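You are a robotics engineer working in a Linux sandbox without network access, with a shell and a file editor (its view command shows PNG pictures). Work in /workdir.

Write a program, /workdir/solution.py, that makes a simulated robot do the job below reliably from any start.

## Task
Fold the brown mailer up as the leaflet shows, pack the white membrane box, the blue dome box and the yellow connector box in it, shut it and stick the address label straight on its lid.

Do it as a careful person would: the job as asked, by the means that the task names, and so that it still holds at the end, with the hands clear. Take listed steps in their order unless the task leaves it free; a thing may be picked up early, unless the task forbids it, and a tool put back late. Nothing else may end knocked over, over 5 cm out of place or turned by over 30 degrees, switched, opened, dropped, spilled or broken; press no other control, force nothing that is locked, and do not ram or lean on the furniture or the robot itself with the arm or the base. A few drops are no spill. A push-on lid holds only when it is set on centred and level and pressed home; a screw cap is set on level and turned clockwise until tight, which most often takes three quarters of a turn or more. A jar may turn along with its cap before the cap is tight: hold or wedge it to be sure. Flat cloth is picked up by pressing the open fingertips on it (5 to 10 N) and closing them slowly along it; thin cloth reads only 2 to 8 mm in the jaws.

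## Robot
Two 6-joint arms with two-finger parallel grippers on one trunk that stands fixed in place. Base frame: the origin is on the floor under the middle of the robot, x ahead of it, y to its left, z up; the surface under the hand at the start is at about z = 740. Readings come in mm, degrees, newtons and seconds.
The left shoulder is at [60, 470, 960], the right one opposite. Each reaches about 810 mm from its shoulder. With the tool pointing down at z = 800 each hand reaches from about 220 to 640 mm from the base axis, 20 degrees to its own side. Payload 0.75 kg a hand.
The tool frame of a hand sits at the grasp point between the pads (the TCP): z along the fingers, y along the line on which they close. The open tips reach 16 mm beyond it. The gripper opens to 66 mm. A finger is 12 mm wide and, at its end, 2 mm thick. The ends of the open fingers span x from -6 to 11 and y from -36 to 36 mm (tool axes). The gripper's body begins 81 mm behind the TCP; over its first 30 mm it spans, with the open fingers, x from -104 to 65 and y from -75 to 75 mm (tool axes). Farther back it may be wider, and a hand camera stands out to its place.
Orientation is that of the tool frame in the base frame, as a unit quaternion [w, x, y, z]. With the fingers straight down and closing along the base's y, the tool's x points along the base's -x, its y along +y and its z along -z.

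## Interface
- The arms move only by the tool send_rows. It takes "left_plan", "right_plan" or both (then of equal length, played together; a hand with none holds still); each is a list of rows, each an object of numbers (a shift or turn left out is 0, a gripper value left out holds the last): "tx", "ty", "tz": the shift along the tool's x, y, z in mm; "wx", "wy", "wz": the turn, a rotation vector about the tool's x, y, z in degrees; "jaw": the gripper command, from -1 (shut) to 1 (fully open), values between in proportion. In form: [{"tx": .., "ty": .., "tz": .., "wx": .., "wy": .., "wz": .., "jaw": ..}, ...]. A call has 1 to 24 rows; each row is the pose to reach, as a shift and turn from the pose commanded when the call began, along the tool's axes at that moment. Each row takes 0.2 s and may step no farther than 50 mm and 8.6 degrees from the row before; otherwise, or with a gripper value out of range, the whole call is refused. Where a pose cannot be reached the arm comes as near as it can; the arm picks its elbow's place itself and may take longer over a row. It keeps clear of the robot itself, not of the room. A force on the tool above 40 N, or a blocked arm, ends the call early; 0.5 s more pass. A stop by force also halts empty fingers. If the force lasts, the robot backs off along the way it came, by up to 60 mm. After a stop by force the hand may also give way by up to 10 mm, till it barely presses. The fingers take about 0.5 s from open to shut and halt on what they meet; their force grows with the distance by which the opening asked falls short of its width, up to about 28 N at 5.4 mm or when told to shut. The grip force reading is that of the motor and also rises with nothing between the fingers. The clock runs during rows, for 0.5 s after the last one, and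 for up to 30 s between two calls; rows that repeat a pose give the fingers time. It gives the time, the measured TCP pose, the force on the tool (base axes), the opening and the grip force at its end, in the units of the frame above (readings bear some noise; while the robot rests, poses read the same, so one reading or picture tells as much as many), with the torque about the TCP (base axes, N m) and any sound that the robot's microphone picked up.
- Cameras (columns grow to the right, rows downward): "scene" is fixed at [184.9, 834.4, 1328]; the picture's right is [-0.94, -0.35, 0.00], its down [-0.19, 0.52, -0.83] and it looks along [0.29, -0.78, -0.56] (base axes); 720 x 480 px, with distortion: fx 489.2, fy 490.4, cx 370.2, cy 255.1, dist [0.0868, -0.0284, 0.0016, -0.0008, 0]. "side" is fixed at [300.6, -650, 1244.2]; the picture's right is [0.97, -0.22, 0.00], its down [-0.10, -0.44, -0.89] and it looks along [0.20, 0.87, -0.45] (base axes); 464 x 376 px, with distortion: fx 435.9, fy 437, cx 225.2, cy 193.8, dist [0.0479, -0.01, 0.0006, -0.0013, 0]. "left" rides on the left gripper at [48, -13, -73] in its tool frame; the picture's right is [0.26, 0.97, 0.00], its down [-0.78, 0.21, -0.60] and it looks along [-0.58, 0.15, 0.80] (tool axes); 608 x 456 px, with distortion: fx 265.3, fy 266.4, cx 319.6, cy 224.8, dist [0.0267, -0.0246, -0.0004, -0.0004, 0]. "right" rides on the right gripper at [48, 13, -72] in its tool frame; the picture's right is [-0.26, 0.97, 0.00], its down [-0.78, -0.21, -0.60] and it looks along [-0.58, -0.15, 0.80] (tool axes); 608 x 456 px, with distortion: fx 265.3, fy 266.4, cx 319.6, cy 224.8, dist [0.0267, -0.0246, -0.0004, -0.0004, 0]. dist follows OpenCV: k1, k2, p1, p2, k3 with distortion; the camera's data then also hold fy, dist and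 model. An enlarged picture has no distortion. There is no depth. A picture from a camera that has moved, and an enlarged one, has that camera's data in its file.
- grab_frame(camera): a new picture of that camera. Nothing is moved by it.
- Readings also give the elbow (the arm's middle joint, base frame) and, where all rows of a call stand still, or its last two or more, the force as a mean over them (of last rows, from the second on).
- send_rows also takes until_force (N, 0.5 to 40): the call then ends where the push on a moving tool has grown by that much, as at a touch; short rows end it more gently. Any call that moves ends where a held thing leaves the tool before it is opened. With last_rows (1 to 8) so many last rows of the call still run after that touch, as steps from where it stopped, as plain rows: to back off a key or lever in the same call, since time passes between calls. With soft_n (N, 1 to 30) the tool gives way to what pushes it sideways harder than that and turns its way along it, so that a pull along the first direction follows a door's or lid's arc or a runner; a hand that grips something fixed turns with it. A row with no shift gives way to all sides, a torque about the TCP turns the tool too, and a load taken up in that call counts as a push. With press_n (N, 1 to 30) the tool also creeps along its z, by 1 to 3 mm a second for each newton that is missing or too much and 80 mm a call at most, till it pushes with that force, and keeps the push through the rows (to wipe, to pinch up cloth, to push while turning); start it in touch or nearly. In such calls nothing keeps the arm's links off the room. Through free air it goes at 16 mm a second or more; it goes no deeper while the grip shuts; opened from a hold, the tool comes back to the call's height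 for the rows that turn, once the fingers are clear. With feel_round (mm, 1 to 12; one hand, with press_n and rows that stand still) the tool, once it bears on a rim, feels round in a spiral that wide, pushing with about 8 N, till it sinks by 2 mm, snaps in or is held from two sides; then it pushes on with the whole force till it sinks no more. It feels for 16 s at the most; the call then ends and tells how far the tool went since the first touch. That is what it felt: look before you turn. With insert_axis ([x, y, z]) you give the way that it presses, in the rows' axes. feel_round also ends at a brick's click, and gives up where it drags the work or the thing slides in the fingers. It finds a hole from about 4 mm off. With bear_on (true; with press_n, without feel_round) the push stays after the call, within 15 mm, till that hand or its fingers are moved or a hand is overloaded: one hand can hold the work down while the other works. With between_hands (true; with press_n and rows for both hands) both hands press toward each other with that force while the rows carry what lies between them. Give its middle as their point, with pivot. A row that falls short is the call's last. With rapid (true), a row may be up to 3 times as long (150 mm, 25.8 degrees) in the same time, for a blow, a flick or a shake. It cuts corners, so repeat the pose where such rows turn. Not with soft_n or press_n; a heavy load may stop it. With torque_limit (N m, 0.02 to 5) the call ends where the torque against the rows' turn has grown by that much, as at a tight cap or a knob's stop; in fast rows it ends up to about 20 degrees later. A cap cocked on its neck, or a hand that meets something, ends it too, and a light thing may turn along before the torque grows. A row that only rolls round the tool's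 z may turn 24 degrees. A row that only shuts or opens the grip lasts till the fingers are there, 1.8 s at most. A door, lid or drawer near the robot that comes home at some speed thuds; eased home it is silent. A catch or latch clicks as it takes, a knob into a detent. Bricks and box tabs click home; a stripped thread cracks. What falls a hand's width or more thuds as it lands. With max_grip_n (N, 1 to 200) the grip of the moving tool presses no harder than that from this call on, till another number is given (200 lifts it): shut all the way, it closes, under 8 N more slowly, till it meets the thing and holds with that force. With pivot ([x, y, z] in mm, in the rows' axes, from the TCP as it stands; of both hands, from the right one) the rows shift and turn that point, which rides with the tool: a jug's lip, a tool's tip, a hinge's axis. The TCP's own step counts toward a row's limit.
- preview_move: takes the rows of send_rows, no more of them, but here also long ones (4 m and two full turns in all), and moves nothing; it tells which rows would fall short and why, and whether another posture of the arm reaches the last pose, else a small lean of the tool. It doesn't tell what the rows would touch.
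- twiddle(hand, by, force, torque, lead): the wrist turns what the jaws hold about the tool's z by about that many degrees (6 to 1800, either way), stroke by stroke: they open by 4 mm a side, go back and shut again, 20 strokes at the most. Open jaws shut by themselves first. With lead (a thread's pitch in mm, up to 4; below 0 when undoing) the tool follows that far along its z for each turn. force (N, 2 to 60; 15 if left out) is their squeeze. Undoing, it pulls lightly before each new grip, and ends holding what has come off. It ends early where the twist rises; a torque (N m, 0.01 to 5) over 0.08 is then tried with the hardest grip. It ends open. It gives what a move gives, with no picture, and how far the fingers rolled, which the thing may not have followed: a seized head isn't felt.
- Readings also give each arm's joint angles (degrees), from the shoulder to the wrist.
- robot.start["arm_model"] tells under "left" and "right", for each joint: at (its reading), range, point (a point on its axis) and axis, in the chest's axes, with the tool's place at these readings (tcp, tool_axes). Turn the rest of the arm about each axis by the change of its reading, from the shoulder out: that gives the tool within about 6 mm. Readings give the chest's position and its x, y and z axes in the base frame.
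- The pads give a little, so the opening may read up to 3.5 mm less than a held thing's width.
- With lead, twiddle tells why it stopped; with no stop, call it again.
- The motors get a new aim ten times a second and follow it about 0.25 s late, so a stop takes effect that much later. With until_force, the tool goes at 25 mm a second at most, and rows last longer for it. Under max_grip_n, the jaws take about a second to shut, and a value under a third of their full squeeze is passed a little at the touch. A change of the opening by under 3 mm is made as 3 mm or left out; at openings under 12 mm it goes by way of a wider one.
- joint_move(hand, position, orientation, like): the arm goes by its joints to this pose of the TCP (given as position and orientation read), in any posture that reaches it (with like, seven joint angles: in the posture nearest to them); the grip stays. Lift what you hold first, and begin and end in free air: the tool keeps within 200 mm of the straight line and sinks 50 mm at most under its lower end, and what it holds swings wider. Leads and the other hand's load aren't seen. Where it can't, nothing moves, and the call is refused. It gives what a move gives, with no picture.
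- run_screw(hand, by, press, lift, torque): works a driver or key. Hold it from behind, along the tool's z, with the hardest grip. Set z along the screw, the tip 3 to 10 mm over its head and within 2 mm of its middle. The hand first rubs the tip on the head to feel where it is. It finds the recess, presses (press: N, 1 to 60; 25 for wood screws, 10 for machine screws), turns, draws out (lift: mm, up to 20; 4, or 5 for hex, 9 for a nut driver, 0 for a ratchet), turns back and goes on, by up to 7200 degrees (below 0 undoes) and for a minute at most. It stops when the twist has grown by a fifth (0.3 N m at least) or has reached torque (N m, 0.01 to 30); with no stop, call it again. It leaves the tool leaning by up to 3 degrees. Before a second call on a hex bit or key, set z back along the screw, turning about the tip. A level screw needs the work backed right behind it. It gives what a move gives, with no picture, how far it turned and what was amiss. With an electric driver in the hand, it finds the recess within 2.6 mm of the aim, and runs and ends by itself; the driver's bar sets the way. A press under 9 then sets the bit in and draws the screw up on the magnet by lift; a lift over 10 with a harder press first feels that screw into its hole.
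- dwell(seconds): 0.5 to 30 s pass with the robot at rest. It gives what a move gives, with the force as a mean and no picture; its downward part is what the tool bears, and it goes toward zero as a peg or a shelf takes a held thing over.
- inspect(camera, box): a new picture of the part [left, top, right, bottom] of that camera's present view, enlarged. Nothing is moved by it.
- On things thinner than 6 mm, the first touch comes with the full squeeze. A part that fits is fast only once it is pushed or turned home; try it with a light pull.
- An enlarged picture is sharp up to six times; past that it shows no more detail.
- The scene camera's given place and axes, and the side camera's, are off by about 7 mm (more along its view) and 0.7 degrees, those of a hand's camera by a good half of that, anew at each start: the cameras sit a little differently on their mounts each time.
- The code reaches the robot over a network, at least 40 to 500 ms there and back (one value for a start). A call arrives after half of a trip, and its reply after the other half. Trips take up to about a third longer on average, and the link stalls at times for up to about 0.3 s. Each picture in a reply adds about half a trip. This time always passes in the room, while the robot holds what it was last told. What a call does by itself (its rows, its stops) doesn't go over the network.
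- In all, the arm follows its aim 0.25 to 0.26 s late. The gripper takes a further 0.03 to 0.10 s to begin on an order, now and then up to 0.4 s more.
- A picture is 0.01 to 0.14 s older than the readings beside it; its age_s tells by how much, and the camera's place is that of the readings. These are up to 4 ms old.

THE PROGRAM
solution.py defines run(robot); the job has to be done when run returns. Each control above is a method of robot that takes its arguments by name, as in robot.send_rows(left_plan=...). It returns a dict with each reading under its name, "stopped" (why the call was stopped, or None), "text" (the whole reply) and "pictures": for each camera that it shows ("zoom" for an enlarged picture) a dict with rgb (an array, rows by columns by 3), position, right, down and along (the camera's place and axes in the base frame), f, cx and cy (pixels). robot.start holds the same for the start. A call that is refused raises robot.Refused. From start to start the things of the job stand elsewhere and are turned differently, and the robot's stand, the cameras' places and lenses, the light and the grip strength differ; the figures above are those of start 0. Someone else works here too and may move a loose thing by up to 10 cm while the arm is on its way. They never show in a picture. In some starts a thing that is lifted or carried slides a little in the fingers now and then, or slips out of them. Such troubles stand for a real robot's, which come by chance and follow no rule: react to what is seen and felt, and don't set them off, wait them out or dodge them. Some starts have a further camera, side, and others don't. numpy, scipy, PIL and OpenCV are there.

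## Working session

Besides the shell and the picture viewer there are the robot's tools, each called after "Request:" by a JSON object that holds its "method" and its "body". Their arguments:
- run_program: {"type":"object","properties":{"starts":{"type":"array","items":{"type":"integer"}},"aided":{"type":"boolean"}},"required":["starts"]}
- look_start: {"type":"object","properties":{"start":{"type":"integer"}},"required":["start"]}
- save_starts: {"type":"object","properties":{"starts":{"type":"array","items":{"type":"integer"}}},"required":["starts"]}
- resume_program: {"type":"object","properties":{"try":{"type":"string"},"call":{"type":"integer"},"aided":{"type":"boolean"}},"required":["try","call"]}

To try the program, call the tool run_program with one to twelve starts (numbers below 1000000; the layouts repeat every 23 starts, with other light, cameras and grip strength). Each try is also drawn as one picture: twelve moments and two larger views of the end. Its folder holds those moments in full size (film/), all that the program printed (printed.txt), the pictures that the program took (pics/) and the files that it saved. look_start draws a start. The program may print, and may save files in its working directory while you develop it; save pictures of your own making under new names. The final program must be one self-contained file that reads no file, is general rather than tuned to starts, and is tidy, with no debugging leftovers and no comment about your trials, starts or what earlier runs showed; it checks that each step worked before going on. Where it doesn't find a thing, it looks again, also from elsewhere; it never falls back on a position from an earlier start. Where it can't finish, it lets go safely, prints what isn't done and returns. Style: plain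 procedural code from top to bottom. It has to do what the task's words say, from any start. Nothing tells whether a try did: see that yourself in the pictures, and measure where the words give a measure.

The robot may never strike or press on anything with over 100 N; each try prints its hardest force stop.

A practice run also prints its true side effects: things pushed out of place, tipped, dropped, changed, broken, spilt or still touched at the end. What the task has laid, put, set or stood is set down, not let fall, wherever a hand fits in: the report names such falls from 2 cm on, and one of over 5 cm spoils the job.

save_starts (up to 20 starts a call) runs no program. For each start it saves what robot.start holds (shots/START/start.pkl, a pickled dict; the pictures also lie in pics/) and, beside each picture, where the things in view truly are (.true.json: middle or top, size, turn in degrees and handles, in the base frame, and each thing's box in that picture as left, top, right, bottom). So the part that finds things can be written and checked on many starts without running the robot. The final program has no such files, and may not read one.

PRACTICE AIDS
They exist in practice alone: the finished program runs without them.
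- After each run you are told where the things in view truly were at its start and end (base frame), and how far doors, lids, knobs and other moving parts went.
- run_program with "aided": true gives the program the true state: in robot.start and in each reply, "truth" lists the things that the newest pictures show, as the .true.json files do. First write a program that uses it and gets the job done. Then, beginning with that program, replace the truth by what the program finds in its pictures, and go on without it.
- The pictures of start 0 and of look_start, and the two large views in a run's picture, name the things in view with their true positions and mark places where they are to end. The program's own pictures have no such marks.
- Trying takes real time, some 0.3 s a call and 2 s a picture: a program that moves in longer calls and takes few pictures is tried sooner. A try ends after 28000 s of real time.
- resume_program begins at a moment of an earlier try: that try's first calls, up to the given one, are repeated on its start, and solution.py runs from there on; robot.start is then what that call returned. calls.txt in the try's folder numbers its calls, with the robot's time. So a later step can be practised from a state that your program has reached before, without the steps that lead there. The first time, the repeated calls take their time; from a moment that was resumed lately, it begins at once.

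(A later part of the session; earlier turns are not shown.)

View /workdir/tmp/a.png

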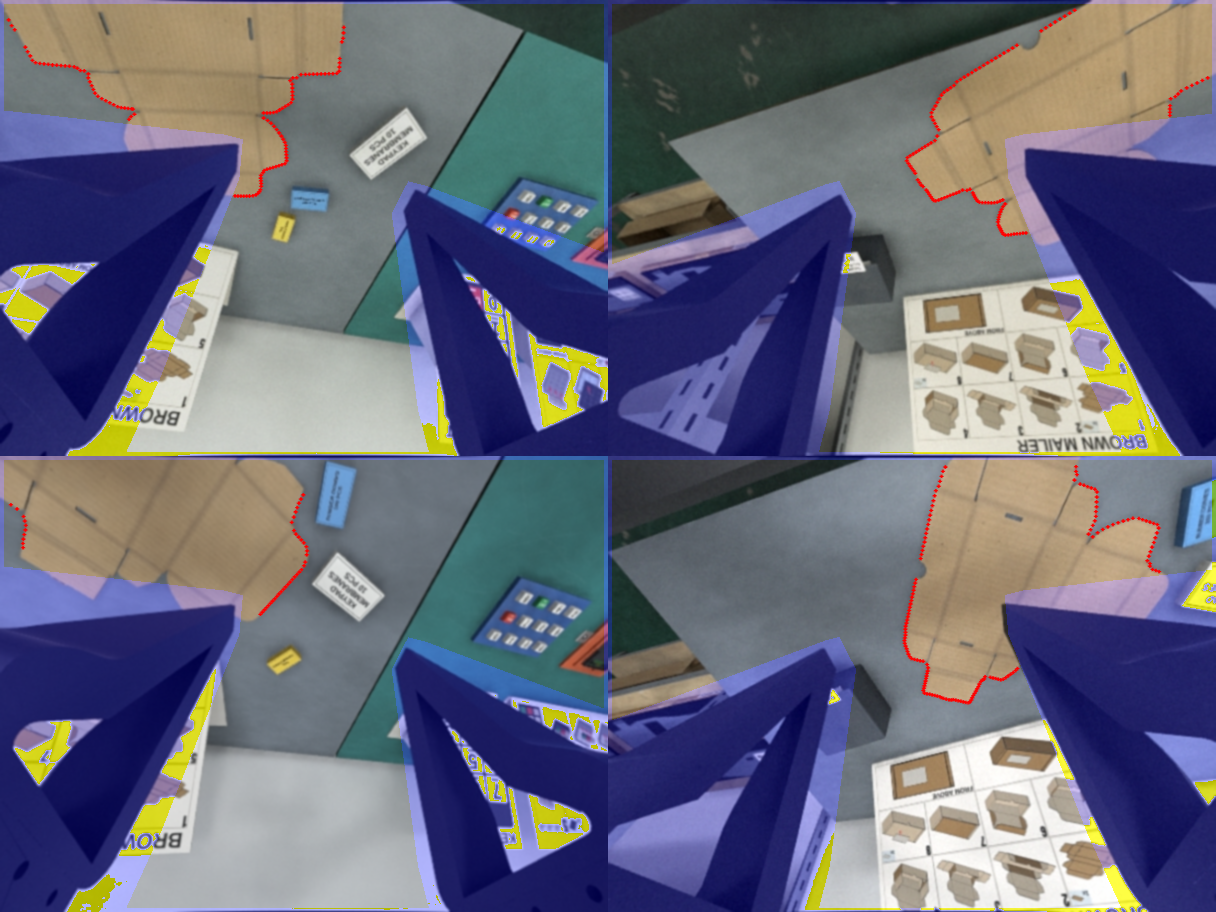

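```bash
cd /workdir; ls; ls dev src; cat dev/make.sh
```

```text
dev
main.py
pics
runs
shots
solution.py
src
start0
tmp
dev:
__pycache__
arm.py
boxmodel.py
d2.py
d3.py
d4.py
design.py
dry.py
dryr.py
e032.py
flatfit.py
fpred.py
geo.py
ident.py
kin.py
lab.py
last.sh
make.sh
o2.py
opt.py
out.txt
sheet.py
states.pkl
steps.py
steps_098.py
truths.py
util.py
v1.py

src:
1_arm.py
2_sight.py
3_job.py
cd /workdir; python3 - <<'P'
import glob
open('main.py','w').write('\n\n\n'.join(open(f).read().strip('\n') for f in sorted(glob.glob('src/[0-9]*.py')))+'\n')
P
```

```bash
cd /workdir; cat src/1_arm.py
```

```text
"""Fold the brown mailer, pack the three boxes in it, shut it and stick the label on.

Lengths are in mm, angles in degrees and forces in N. A pose is a 4 x 4 matrix; a hand's
pose is that of the point between its finger ends. The mailer's frame lies under the
middle of its base, with x to the right and y toward the lid.
"""
import itertools
import re

import cv2
import numpy as np
from scipy.spatial.transform import Rotation

LEFT, RIGHT = HANDS = ('left', 'right')
OTHER = {LEFT: RIGHT, RIGHT: LEFT}
SIDE = {LEFT: -1, RIGHT: 1}
TABLE = 740
S = {}  # all that is known of the robot and the things


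class Trouble(Exception):
    """A step did not work."""


# ---------------------------------------------------------------- geometry

inv, norm = np.linalg.inv, np.linalg.norm


def cos(a):
    return np.cos(np.radians(a))


def sin(a):
    return np.sin(np.radians(a))


def wrap(a, period=360):
    return (a + period / 2) % period - period / 2


def unit(v):
    return np.asarray(v, float) / norm(v)


def heading(v):
    return np.degrees(np.arctan2(v[1], v[0]))


def toward(a):
    return np.array([cos(a), sin(a), 0])


def rot(x=0, y=0, z=0):
    """The rotation with this rotation vector."""
    return cv2.Rodrigues(np.radians([float(x), y, z]))[0]


def turn_of(R):
    return Rotation.from_matrix(R[:3, :3]).as_rotvec(degrees=True)


def pose(p=(0, 0, 0), R=np.eye(3)):
    T = np.eye(4)
    T[:3, :3], T[:3, 3] = R, p
    return T


def flat(x, y, yaw, z=TABLE):
    return pose((x, y, z), rot(z=yaw))


def apply(T, p):
    return np.asarray(p, float) @ T[:3, :3].T + T[:3, 3]


def up(T, z):
    return pose((0, 0, z)) @ T


def back(T, d):
    return T @ pose((0, 0, -d))


def mix(A, B, f):
    return pose(A[:3, 3] + f * (B - A)[:3, 3], A[:3, :3] @ rot(*f * turn_of(inv(A) @ B)))


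def tool(h, p, body, jaw):
    """A pose at p with the hand's body and its jaws along the given directions.

    All three are written for the right hand and are mirrored in x for the left one.
    """
    z = -unit(body)
    y = unit(jaw - z * (z @ jaw))
    T = pose(p, np.c_[np.cross(y, z), y, z])
    return T if h == RIGHT else np.diag([-1, 1, 1, 1]) @ T @ np.diag([1, -1, 1, 1])


# ---------------------------------------------------------------- the arms

SHOULDER = {LEFT: np.array([60., 470, 960]), RIGHT: np.array([60., -470, 960])}
UPPER_ARM = np.array([59.55, 0, 300])
CRANK = heading(UPPER_ARM[::-2])
FOREARM, WRIST = 300, 199.8
TIP = pose((4, 0, 16.5))  # from the TCP
FRICTION = np.array([.12, .75, .52, .25, .3, .15])  # by which the joints trail
STIFFNESS = np.array([62, 231, 244, 89, 124, 20])  # N m per radian


def links(h, q):
    """The frames of the upper arm, the forearm and the TCP."""
    s = SIDE[h]
    upper = pose(SHOULDER[h], rot(z=s * q[0]) @ rot(y=q[1]))
    fore = upper @ pose(UPPER_ARM, rot(y=q[2] - 90))
    wrist = fore @ pose((FOREARM, 0, 0), rot(x=s * q[3]) @ rot(y=q[4]) @ rot(x=s * q[5]))
    return upper, fore, wrist @ pose((WRIST, 0, 0), rot(y=90))


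def forward(h, q):
    return links(h, q)[2] @ TIP


def reach(h, T):
    """From the shoulder to the wrist."""
    return apply(T @ inv(TIP), (0, 0, -WRIST)) - SHOULDER[h]


def inverse(h, T, near=np.zeros(6)):
    w, a, b = reach(h, T), norm(UPPER_ARM), FOREARM
    d = min(norm(w), a + b - 1e-6)
    at_shoulder = np.degrees(np.arccos((a * a + d * d - b * b) / (2 * a * d)))
    at_elbow = np.degrees(np.arccos((a * a + b * b - d * d) / (2 * a * b)))
    shoulder = heading((w[2], norm(w[:2]))) - at_shoulder - CRANK
    elbow = 180 - at_elbow + CRANK
    R = (rot(z=heading(w)) @ rot(y=shoulder + elbow - 90)).T @ T[:3, :3] @ rot(y=-90)
    q = np.r_[heading(w), shoulder, elbow, Rotation.from_matrix(R).as_euler('XYX', degrees=True)]
    q[[0, 3, 5]] *= SIDE[h]
    return near + wrap(q - near)


def give(h, q, force):
    """How far the joints yield to a force at the finger ends."""
    p = forward(h, q)[:3, 3]
    levers = np.array([forward(h, q + d)[:3, 3] - p for d in np.eye(6) * .01]) / np.radians(10)
    return np.degrees(levers @ force / STIFFNESS)


def sag(h, q):
    """How far the joints yield to the arm's own weight."""
    upper, fore = sin(q[1] + CRANK), sin(q[1] + q[2])
    return np.r_[0, .75 * upper + .55 * fore, .6 * fore, give(h, q, (0, 0, -3))[3:5], 0]


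def joints(h):
    return np.delete(S['reply'][h + '_joint angles'], 2)


def opening(h):
    return S['reply'][h + '_gripper_width']


def tip(h):
    """Where the hand truly is."""
    return forward(h, joints(h) + S['offset'][h])


def anchor(h):
    """Command the hand's goal outright, so that its commanded pose is known."""
    q = inverse(h, S['goal'][h], joints(h)) - S['offset'][h]
    C = forward(h, q - sag(h, q)) @ inv(TIP)
    x, y, z, w = Rotation.from_matrix(C[:3, :3]).as_quat().tolist()
    S['reply'] = S['robot'].joint_move(hand=h, position=C[:3, 3].tolist(), orientation=[w, x, y, z],
                                       like=np.insert(q, 2, 0).tolist())
    S['command'][h] = C
    S['adrift'].discard(h)


def span(A, B, shift, turn):
    return max(norm((B - A)[:3, 3]) / shift, norm(turn_of(inv(A) @ B)) / turn)


def commands(h, path, push, ramp):
    """TCP commands that take the soft arm along the path while its push grows to the given one."""
    before, S['push'][h] = S['push'][h], push
    last, found = joints(h), []
    if norm(before) > 5:
        last = inverse(h, S['goal'][h], last) - S['offset'][h]
    for k, T in enumerate(path, 1):
        q = inverse(h, T, last) - S['offset'][h]
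        S['way'][h] = np.clip(S['way'][h] * (norm(push) <= 5) + (q - last) / .12, -1, 1)
        force = before + (push - before) * min(k / ramp, 1)
        found.append(forward(h, q - sag(h, q) + FRICTION * S['way'][h] + give(h, q, force)) @ inv(TIP))
        last = q
    S['goal'][h] = path[-1]
    return found


def play(paths, jaws, pushes, **options):
    """Send each hand along its path, a pose a row; its opening and push go evenly to the given ones."""
    n = max(map(len, paths.values()))
    pushes = {h: np.array(pushes.get(h, S['push'][h]), float) for h in paths}
    total = n + any(norm(push) > 5 for push in pushes.values())
    plans = {h: commands(h, path + path[-1:] * (total - len(path)), pushes[h], n) for h, path in paths.items()}
    widths = {h: np.interp(np.arange(total) + 1, [0, n], [opening(h), jaws[h]]) for h in jaws}
    for first in range(0, total, 24):
        rows, rapid = {}, False
        for h, plan in plans.items():
            start = inv(S['command'][h])
            rows[h + '_plan'] = []
            for k, C in enumerate(plan[first:first + 24], first):
                step = np.r_[(start @ C)[:3, 3], turn_of(start @ C)]
                row = dict(zip(('tx', 'ty', 'tz', 'wx', 'wy', 'wz'), step.tolist()))
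                if h in jaws:
                    row['jaw'] = float(np.clip(widths[h][k] / 33 - 1, -1, 1))
                rows[h + '_plan'].append(row)
                rapid |= bool(span(S['command'][h], C, 49, 8.5) > 1)
                S['command'][h] = C
        reply = S['reply'] = S['robot'].send_rows(**rows, **options, rapid=rapid)
        S['clicks'] += 'click' in str(reply.get('heard'))
        why = reply['stopped'] or next((key for key in reply if 'out of reach' in key), None)
        if not why:
            continue
        for h in HANDS:
            S['command'][h] = forward(h, joints(h) - sag(h, joints(h))) @ inv(TIP)
            S['adrift'].add(h)
        if 'held thing' in why:  # card that folds between the jaws is taken for this too
            at = re.search(r'row (\d+)', why)
            done = first + (int(at.group(1)) - 1 if at else 23)
            rest = {h: paths[h][done:] or paths[h][-1:] if h in paths else [S['goal'][h]] for h in HANDS}
            return play(rest, jaws, pushes)
        for h in HANDS:
            S['goal'][h], S['push'][h] = tip(h), np.zeros(3)
        raise Trouble(why)


def line(h, goals, speed=200, turn=60):
    """Poses, one a row, that lead through the goals at the given speeds."""
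    goals = [S['goal'][h]] + goals
    times = np.cumsum([0] + [span(A, B, speed, turn) + 1e-6 for A, B in zip(goals, goals[1:])])
    n = int(np.ceil(times[-1] / .2))
    places = np.interp(np.arange(1, n + 1) / n * times[-1], times, np.arange(len(goals))) - 1e-9
    return [mix(goals[int(a)], goals[int(a) + 1], a % 1) for a in places]


def step(h, path, jaw=None, push=None, grip=None):
    """Play a path with one hand."""
    play({h: path}, {} if jaw is None else {h: jaw}, {} if push is None else {h: push},
         **({'max_grip_n': grip} if grip else {}))


def move(h, *goals, speed=200, turn=60, **how):
    step(h, line(h, list(goals), speed, turn), **how)


def swing(h, T, *then, **how):
    """Go through free air to a pose that may be turned far, the way round that the wrist allows."""
    if h in S['adrift']:
        anchor(h)
    A = S['goal'][h]
    a, b = inverse(h, A, joints(h)), inverse(h, T)
    way = [pose((A + f * (T - A))[:3, 3], forward(h, a + f * (b - a))[:3, :3]) for f in np.arange(1, 13) / 12]
    move(h, *way, *then, speed=250, turn=100, **how)


def wait(seconds):
    S['reply'] = S['robot'].dwell(seconds=seconds)
```

```bash
cd /workdir; cat src/2_sight.py; cat src/3_job.py
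```

```text
# ---------------------------------------------------------------- the things

def mirrored(outline):
    return [(-x, y) for x, y in outline[::-1]]


def mailer_panels():
    """Each panel's parent, a point on its crease, the crease's axis and its outline in the flat blank."""
    middle = {
        'base': (None, 0, [(93.2, -48.5), (93.2, 48.5)]),
        'front': ('base', -48.5, [(2, -86.5), (8, -90), (11, -97.5), (89.8, -97.5), (89.8, -48.5)]),
        'back': ('base', 48.5, [(89.8, 48.5), (89.8, 97.5)]),
        'lid': ('back', 97.5, [(82, 97.5), (82, 191)]),
        'tuck': ('lid', 191, [(77, 191), (77, 211), (76, 217), (72, 225), (64, 231), (57, 232.6)])}
    sides = {
        'front ear': ('front', 89.8, [(89.8, -95.5), (108.5, -94.5), (133.5, -79.5), (133.5, -55.5),
                                      (130, -51), (89.8, -51)]),
        'back ear': ('back', 89.8, [(89.8, 51), (130, 51), (133.5, 55.5), (133.5, 78.5), (108.5, 94), (89.8, 95)]),
        'wing': ('lid', 82, [(82, 100), (88, 101), (94, 104), (103, 112), (113, 126), (121, 139.5),
                             (121, 169.5), (82, 183.5)]),
        'outer': ('base', 93.2, [(93.2, -49.7), (142.2, -49.7), (142.2, 49.7), (93.2, 49.7)]),
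        'top': ('outer', 142.2, [(142.2, -45.7), (149, -45.7), (149, 45.7), (142.2, 45.7)]),
        'inner': ('top', 149, [(149, -45.7), (195, -42.7), (195, -10), (198, -8), (198, 8), (195, 10),
                               (195, 42.7), (149, 45.7)])}
    panels = {name: (parent, (0, y, 1.5), (np.sign(y), 0), half + mirrored(half))
              for name, (parent, y, half) in middle.items()}
    for (name, (parent, x, outline)), h in itertools.product(sides.items(), HANDS):
        panels[f'{h} {name}'] = (parent if parent in middle else f'{h} {parent}', (SIDE[h] * x, 0, 1.5),
                                 (0, -SIDE[h]), outline if h == RIGHT else mirrored(outline))
    return panels


def shape(panels, thickness, colour, gap):
    """A model: its panels, and points along their rims with the way out and the panel's number."""
    rim = []
    for number, (_, _, _, outline) in enumerate(panels.values()):
        for a, b in zip(np.array(outline, float), np.roll(outline, -1, 0)):
            n = max(round(norm(b - a) / gap), 1)
            dx, dy = unit(b - a)
            rim += [(*(a + (b - a) * (k + .5) / n), 0, dy, -dx, 0, number) for k in range(n)]
    rim = np.array(rim)
    return dict(panels=panels, thickness=thickness, colour=colour,
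                rim=rim[:, :3], out=rim[:, 3:6], part=rim[:, 6].astype(int))


def block(length, width, height, colour):
    half = [(length / 2, -width / 2), (length / 2, width / 2)]
    return dict(shape({'base': (None, None, None, half + mirrored(half))}, height, colour, 2.5),
                length=length, width=width)


MAILER, LABEL = 'mailer', 'label'
BLUE, YELLOW, WHITE = BOXES = ('blue box', 'yellow box', 'white box')
SHAPES = {MAILER: shape(mailer_panels(), 3, 'brown', 5), LABEL: block(76, 44, .3, 'white'),
          BLUE: block(62, 36, 16, 'blue'), YELLOW: block(56, 30, 16, 'yellow'), WHITE: block(100, 56, 16, 'white')}


def frames(angles, name=MAILER):
    """The frame of each panel with the creases folded by these angles."""
    found = {}
    for panel, (parent, point, axis, _) in SHAPES[name]['panels'].items():
        found[panel] = np.eye(4)
        if parent:
            R = rot(*np.multiply(axis, angles.get(panel, 0)))
            found[panel] = found[parent] @ pose(point - R @ point, R)
    return found


# ---------------------------------------------------------------- sight

def corners(*sides):
    return np.array(list(itertools.product(*sides)), float)


MOUNT = {LEFT: pose((44.3, -13.3, -88.5), rot(-31.15, -23.88, 72.4)),
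         RIGHT: pose((44.3, 13.3, -88.5), rot(-25.69, -33.35, 100.85))}
FINGER = np.r_[corners((-3, 12), (-2, 4), (18,)), corners((-22, 31), (-1, 30), (-45, -72))]
GRIPPER = [corners((-30, 30), (-80, 80), (-72, -100)), corners((-120, -35), (-28, 28), (-90, -140)),
           corners((-42, 35), (-35, 35), (-96, -235))]
CELL = 4  # of the map of the table
MAP = np.stack(np.meshgrid(np.arange(120, 780, CELL), np.arange(-520, 600, CELL)), -1).astype(float)


def eye(view):
    """The pose of the camera that took a view."""
    h = view['hand']
    return forward(h, view['joints'] + S['offset'][h]) @ MOUNT[h] @ nudged(S['mount'][h])


def nudged(x):
    return pose(x[:3], rot(*x[3:6]))


def pixels(view, points):
    """Where points, given in the camera's frame, show in a view."""
    depth = np.maximum(points[..., 2:], 1)
    return np.clip(points[..., :2] / depth * view['focus'] + view['centre'], -9999, 9999)


def sample(image, at, outside=0):
    at = at.astype(np.float32)
    return cv2.remap(image, at[..., 0], at[..., 1], cv2.INTER_LINEAR, borderValue=outside).reshape(at.shape[:-1])


def cover(view, solids):
    """The pixels that convex solids cover, given by their corners in the camera's frame."""
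    mask = np.zeros(view['log'].shape[:2], np.float32)
    for points in solids:
        near = points[:, 2] < 8
        if near.all():
            continue
        a, b = points[near][:, None], points[~near][None]
        cuts = a + (b - a) * (8 - a[..., 2:]) / (b - a)[..., 2:]
        shown = pixels(view, np.r_[points[~near], cuts.reshape(-1, 3)])
        cv2.fillConvexPoly(mask, cv2.convexHull(np.int32(shown * 16)), 1, shift=4)
    return mask


def snap(h):
    """A view from a hand's camera, with the pixels that the robot itself hides."""
    shot = S['robot'].grab_frame(camera=h)['pictures'][h]
    focus, centre = (shot['f'], shot.get('fy', shot['f'])), (shot['cx'], shot['cy'])
    K = np.array([[focus[0], 0, centre[0]], [0, focus[1], centre[1]], [0, 0, 1]])
    rgb = cv2.undistort(np.float32(shot['rgb']), K, np.array(shot.get('dist', np.zeros(5)), float))
    view = dict(hand=h, joints=joints(h), focus=focus, centre=centre,
                log=np.log(cv2.GaussianBlur(rgb, (0, 0), .7) + 10))
    solids = []
    for g in HANDS:
        upper, fore, tcp = (inv(eye(view)) @ T for T in links(g, joints(g) + S['offset'][g]))
        solids += [apply(tcp, (FINGER + (0, opening(g) / 2, 0)) * (1, s, 1)) for s in (-1, 1)]
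        if g != h:
            solids += [apply(tcp, part) for part in GRIPPER + [corners((20, 72), (-28, 28), (-66, -100))]]
            solids += [apply(fore, corners((-40, 340), (-40, 40), (-30, 30))),
                       apply(upper, corners((-40, 90), (-45, 45), (-130, 330)))]
    view['hidden'] = cover(view, solids)
    view['hidden'][:4] = view['hidden'][-4:] = view['hidden'][:, :4] = view['hidden'][:, -4:] = 1
    return view


def tint(view, colour):
    """For each pixel, above 0 where it has the colour and about -1 on the bare table."""
    if colour not in view:
        r, g, b = np.moveaxis(view['log'] - S['grey'][view['hand']], -1, 0)
        warm, green, light = r - b, g - (r + b) / 2, (r + g + b) / 3
        if colour == 'brown':
            score = np.minimum(warm, .75) / .3 - 1 - 12 * np.maximum(green - .16, 0)
        elif colour == 'yellow':
            score = np.minimum(green / .2, warm / .4) - 1
        elif colour == 'blue':
            score = (b - g) / .17 - 1 - 3 * np.maximum(r - g, 0)
        elif colour == 'white':
            score = light / .2 - 1 - 10 * np.maximum(np.hypot(warm - .1, 2 * green) - .2, 0)
        else:
            score = 1 - np.maximum(np.hypot(warm, 2 * green) / .18, abs(light) / .4)
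        view[colour] = np.clip(score, -1.2, 1.5).astype(np.float32)
    return view[colour]


def chart(views, image_of, z):
    """A map of the level z: the mean of what the views show there, and 0 where none does."""
    total, count = 0, 0
    for view in views:
        at = pixels(view, apply(inv(eye(view)), np.dstack([MAP, np.full(MAP.shape[:2], z)])))
        seen = sample(view['hidden'], at, 1) == 0
        total, count = total + seen * sample(image_of(view), at), count + seen
    return np.float32(total / np.maximum(count, 1))


def balance(view):
    """Learn how the bare table looks in a camera."""
    shades = np.dstack([chart([view], lambda v: v['log'][..., k].copy(), TABLE) for k in range(3)])
    shades = shades[(abs(MAP - (450, 0)) < (160, 420)).all(-1)]
    shades = shades[(shades.min(1) > 3.9) & (np.ptp(shades, axis=1) < .33)]
    if len(shades) < 200:
        raise Trouble('the table is not in view')
    S['grey'][view['hand']] = np.median(shades, 0)


def search(views, name, z, near=None, radius=150):
    """The level pose at which a thing's outline best matches the views, and how well (up to 1)."""
    model = SHAPES[name]
    image = chart(views, lambda view: np.clip(2 * tint(view, model['colour']), -1, 1), z + model['thickness'])
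    outlines = [np.array(panel[3], float) for panel in model['panels'].values()]
    size = int(max(norm(o, axis=1).max() for o in outlines) / CELL) + 4
    far = 0 if near is None else 9 * (norm(MAP - near[:2, 3], axis=-1) > radius)
    best = (None, -99)
    for yaw in np.arange(60) * (6 if name == MAILER else 3):
        inside = np.zeros((2 * size + 1,) * 2, np.float32)
        for outline in outlines:
            cv2.fillPoly(inside, [np.int32((outline @ rot(z=yaw)[:2, :2].T / CELL + size) * 16)], 1, shift=4)
        ring = cv2.dilate(inside, np.ones((5, 5))) - inside
        score = cv2.filter2D(image, -1, inside / inside.sum() - ring / ring.sum(), borderType=cv2.BORDER_CONSTANT)
        _, top, _, (i, j) = cv2.minMaxLoc(score / 2 - far)
        if top > best[1]:
            best = (flat(*MAP[j, i], yaw, z), top)
    return best


def match(view, name, T, angles, leeway):
    """Pair the points of a thing's silhouette with the nearest edges of its colour in a view.

    Gives the points, their panels, the edges' pixels and normals, and how many points were in view.
    """
    model = SHAPES[name]
    placed = inv(eye(view)) @ T @ np.array(list(frames(angles, name).values()))
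    mask = cover(view, [apply(F, [(x, y, z) for x, y in panel[3] for z in (0, model['thickness'])])
                        for F, panel in zip(placed, model['panels'].values())])
    F, points = placed[model['part']], model['rim'].copy()
    to_eye = inv(placed)[model['part'], :3, 3] - points
    points[:, 2] = model['thickness'] * ((to_eye[:, 2] > 0) != ((to_eye * model['out']).sum(1) > 0))
    there = np.einsum('nij,nj->ni', F[:, :3, :3], points) + F[:, :3, 3]
    at = pixels(view, there)
    along = pixels(view, there + np.einsum('nij,nj->ni', F[:, :3, :3], np.cross((0, 0, .1), model['out']))) - at
    normal = along[:, ::-1] * (-1, 1) * np.sign(to_eye[:, 2:]) / (norm(along, axis=1, keepdims=True) + 1e-9)
    probes = at[:, None] + np.array([-3, 2, 4])[:, None] * normal[:, None]
    shown = (there[:, 2] > 20) & ~sample(view['hidden'], probes, 1).any(1) & (sample(mask, probes)[:, 1:] < .5).all(1)
    steps = np.arange(-leeway - 2, leeway + 2.1, .5)
    rays = at[:, None] + steps[:, None] * normal[:, None]
    shade = np.where(sample(view['hidden'], rays, 1) > 0, np.nan, sample(tint(view, model['colour']), rays))
    drop = np.nan_to_num((shade[:, :-6] - shade[:, 6:]) * (shade[:, :-6] > -.3) * (shade[:, 6:] < .3))
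    steps = steps[3:-3]
    peak = (np.minimum(drop, 1.2) + .1 * drop - .5 * abs(steps) / leeway).argmax(1)
    drop *= abs(steps - steps[peak][:, None]) < 4
    weight = np.maximum(drop - .6 * drop.max(1, keepdims=True), 0)
    edge = at + normal * (weight @ steps / (weight.sum(1) + 1e-9))[:, None]
    good = shown & (drop.max(1) > .7)
    return points[good], model['part'][good], edge[good], normal[good], shown.sum()


def misses(view, pairs, placed):
    """By how many pixels paired points miss their edges, with the panels in these frames."""
    points, part, edge, normal, _ = pairs
    F = (inv(eye(view)) @ placed)[part]
    return ((pixels(view, np.einsum('nij,nj->ni', F[:, :3, :3], points) + F[:, :3, 3]) - edge) * normal).sum(1)


def improve(miss_of, x, spread, scale):
    """A robust Gauss-Newton step on numbers expected within their spread of 0, and the doubt left in each."""
    miss = miss_of(x)
    J = np.array([miss_of(x + d) - miss for d in np.diag(spread) / 1000]).T * 1000
    change = np.zeros(len(x))
    for _ in range(6):
        weight = 1 / (scale ** 2 + (miss + J @ change) ** 2)
        doubt = inv(J.T * weight @ J + np.eye(len(x)))
        change = -doubt @ (J.T * weight @ miss + x / spread)
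    return x + change * spread, np.sqrt(np.diag(doubt)) * spread


def fit(views, name, T, angles, spread, loose, leeways=(24, 16, 10, 6, 4, 3)):
    """Refine a thing's pose, and the angles of its loose creases, from its silhouette in the views."""
    spread = np.r_[spread, list(loose.values())]
    x = np.zeros(len(spread))

    def state(x):
        return T @ nudged(x), {**angles, **{n: angles.get(n, 0) + d for n, d in zip(loose, x[6:])}}

    def miss_of(x):
        there, folded = state(x)
        placed = there @ np.array(list(frames(folded, name).values()))
        return np.concatenate([misses(view, p, placed) for view, p in zip(views, pairs)])

    for leeway in leeways:
        pairs = [match(view, name, *state(x), leeway) for view in views]
        x, doubt = improve(miss_of, x, spread, leeway / 4)
    hits = (abs(miss_of(x)) < 2).sum()
    return dict(pose=state(x)[0], angles=state(x)[1], pairs=pairs, hits=hits,
                share=hits / (sum(p[4] for p in pairs) + 1), doubt=dict(zip([*'xyzuvw', *loose], doubt)))


# ---------------------------------------------------------------- calibration

PIVOT = pose((0, 37, 0))  # the middle of the flat blank


def vantage(h, target, bearing, distance, height):
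    """A pose within reach from which a hand's camera looks at a point, past the fingers."""
    inward = unit((SHOULDER[h] - target) * (1, 1, 0))
    bearing += heading(inward)
    level = pose(R=rot(z=bearing) @ rot(x=180))
    aim = (level @ MOUNT[h])[:3, :3] @ (0, -sin(12), cos(12))
    for pull in range(0, 500, 20):
        place = distance * toward(bearing) + pull * inward + (0, 0, height)
        axis = np.cross(aim, -unit(place))
        R = rot(*unit(axis) * np.degrees(np.arcsin(norm(axis)))) @ level[:3, :3]
        T = pose(target + place - R @ MOUNT[h][:3, 3], R)
        if norm(reach(h, T)) < 560:
            break
    return T


def overhead(h, x):
    return pose((x, -SIDE[h] * 230, 1060), rot(y=180))


def blank_in(view, near=None):
    """The flat blank as a single view shows it, free in all six ways."""
    T, _ = search([view], MAILER, TABLE, near)
    return fit([view], MAILER, T, {}, (30, 30, 15, 4, 4, 8), {}, (30, 24, 16, 10, 6, 4, 3, 3))


def calibrate(h):
    """Find the offsets of an arm's joints and of its camera from views of the flat blank."""
    spread = np.array([1, .6, .6, 2, 2, 3, 3, 3, 5, .4, .4, .4, 40, 40, 8])

    def miss_of(x):
        S['offset'][h], S['mount'][h] = x[:6], x[6:12]
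        placed = start @ flat(*x[12:], 0) @ np.array(list(frames({}).values()))
        return np.concatenate([misses(view, pairs, placed) for view, pairs in seen])

    for _ in range(3):
        seen, start = [], S[MAILER]
        for place in ((0, 200, 330), (70, 140, 205), (130, 20, 280), (0, 0, 230),
                      (-130, 20, 280), (-70, 140, 205), (0, 220, 200)):
            swing(h, vantage(h, (S[MAILER] @ PIVOT)[:3, 3], *place), jaw=66)
            view = snap(h)
            found = blank_in(view, S[MAILER])
            if found['share'] > .6 and found['hits'] > 40:
                seen.append((view, found['pairs'][0]))
        if len(seen) < 5:
            continue
        x = np.zeros(len(spread))
        for scale in (30, 10, 3, 1, 1):
            x, _ = improve(miss_of, x, spread, scale)
        agreement = np.mean(abs(miss_of(x)) < 1.5)
        S[MAILER] = start @ flat(*x[12:], 0)
        if agreement > .85:
            return
    raise Trouble('the views of the mailer do not agree')
def begin(robot):
    S.clear()
    S.update(robot=robot, reply=robot.start, clicks=0, adrift=set(HANDS), command={}, grey={}, angles={})
    for key, size in (('offset', 6), ('mount', 6), ('way', 6), ('push', 3)):
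        S[key] = {h: np.zeros(size) for h in HANDS}
    S['goal'] = {h: tip(h) for h in HANDS}
```

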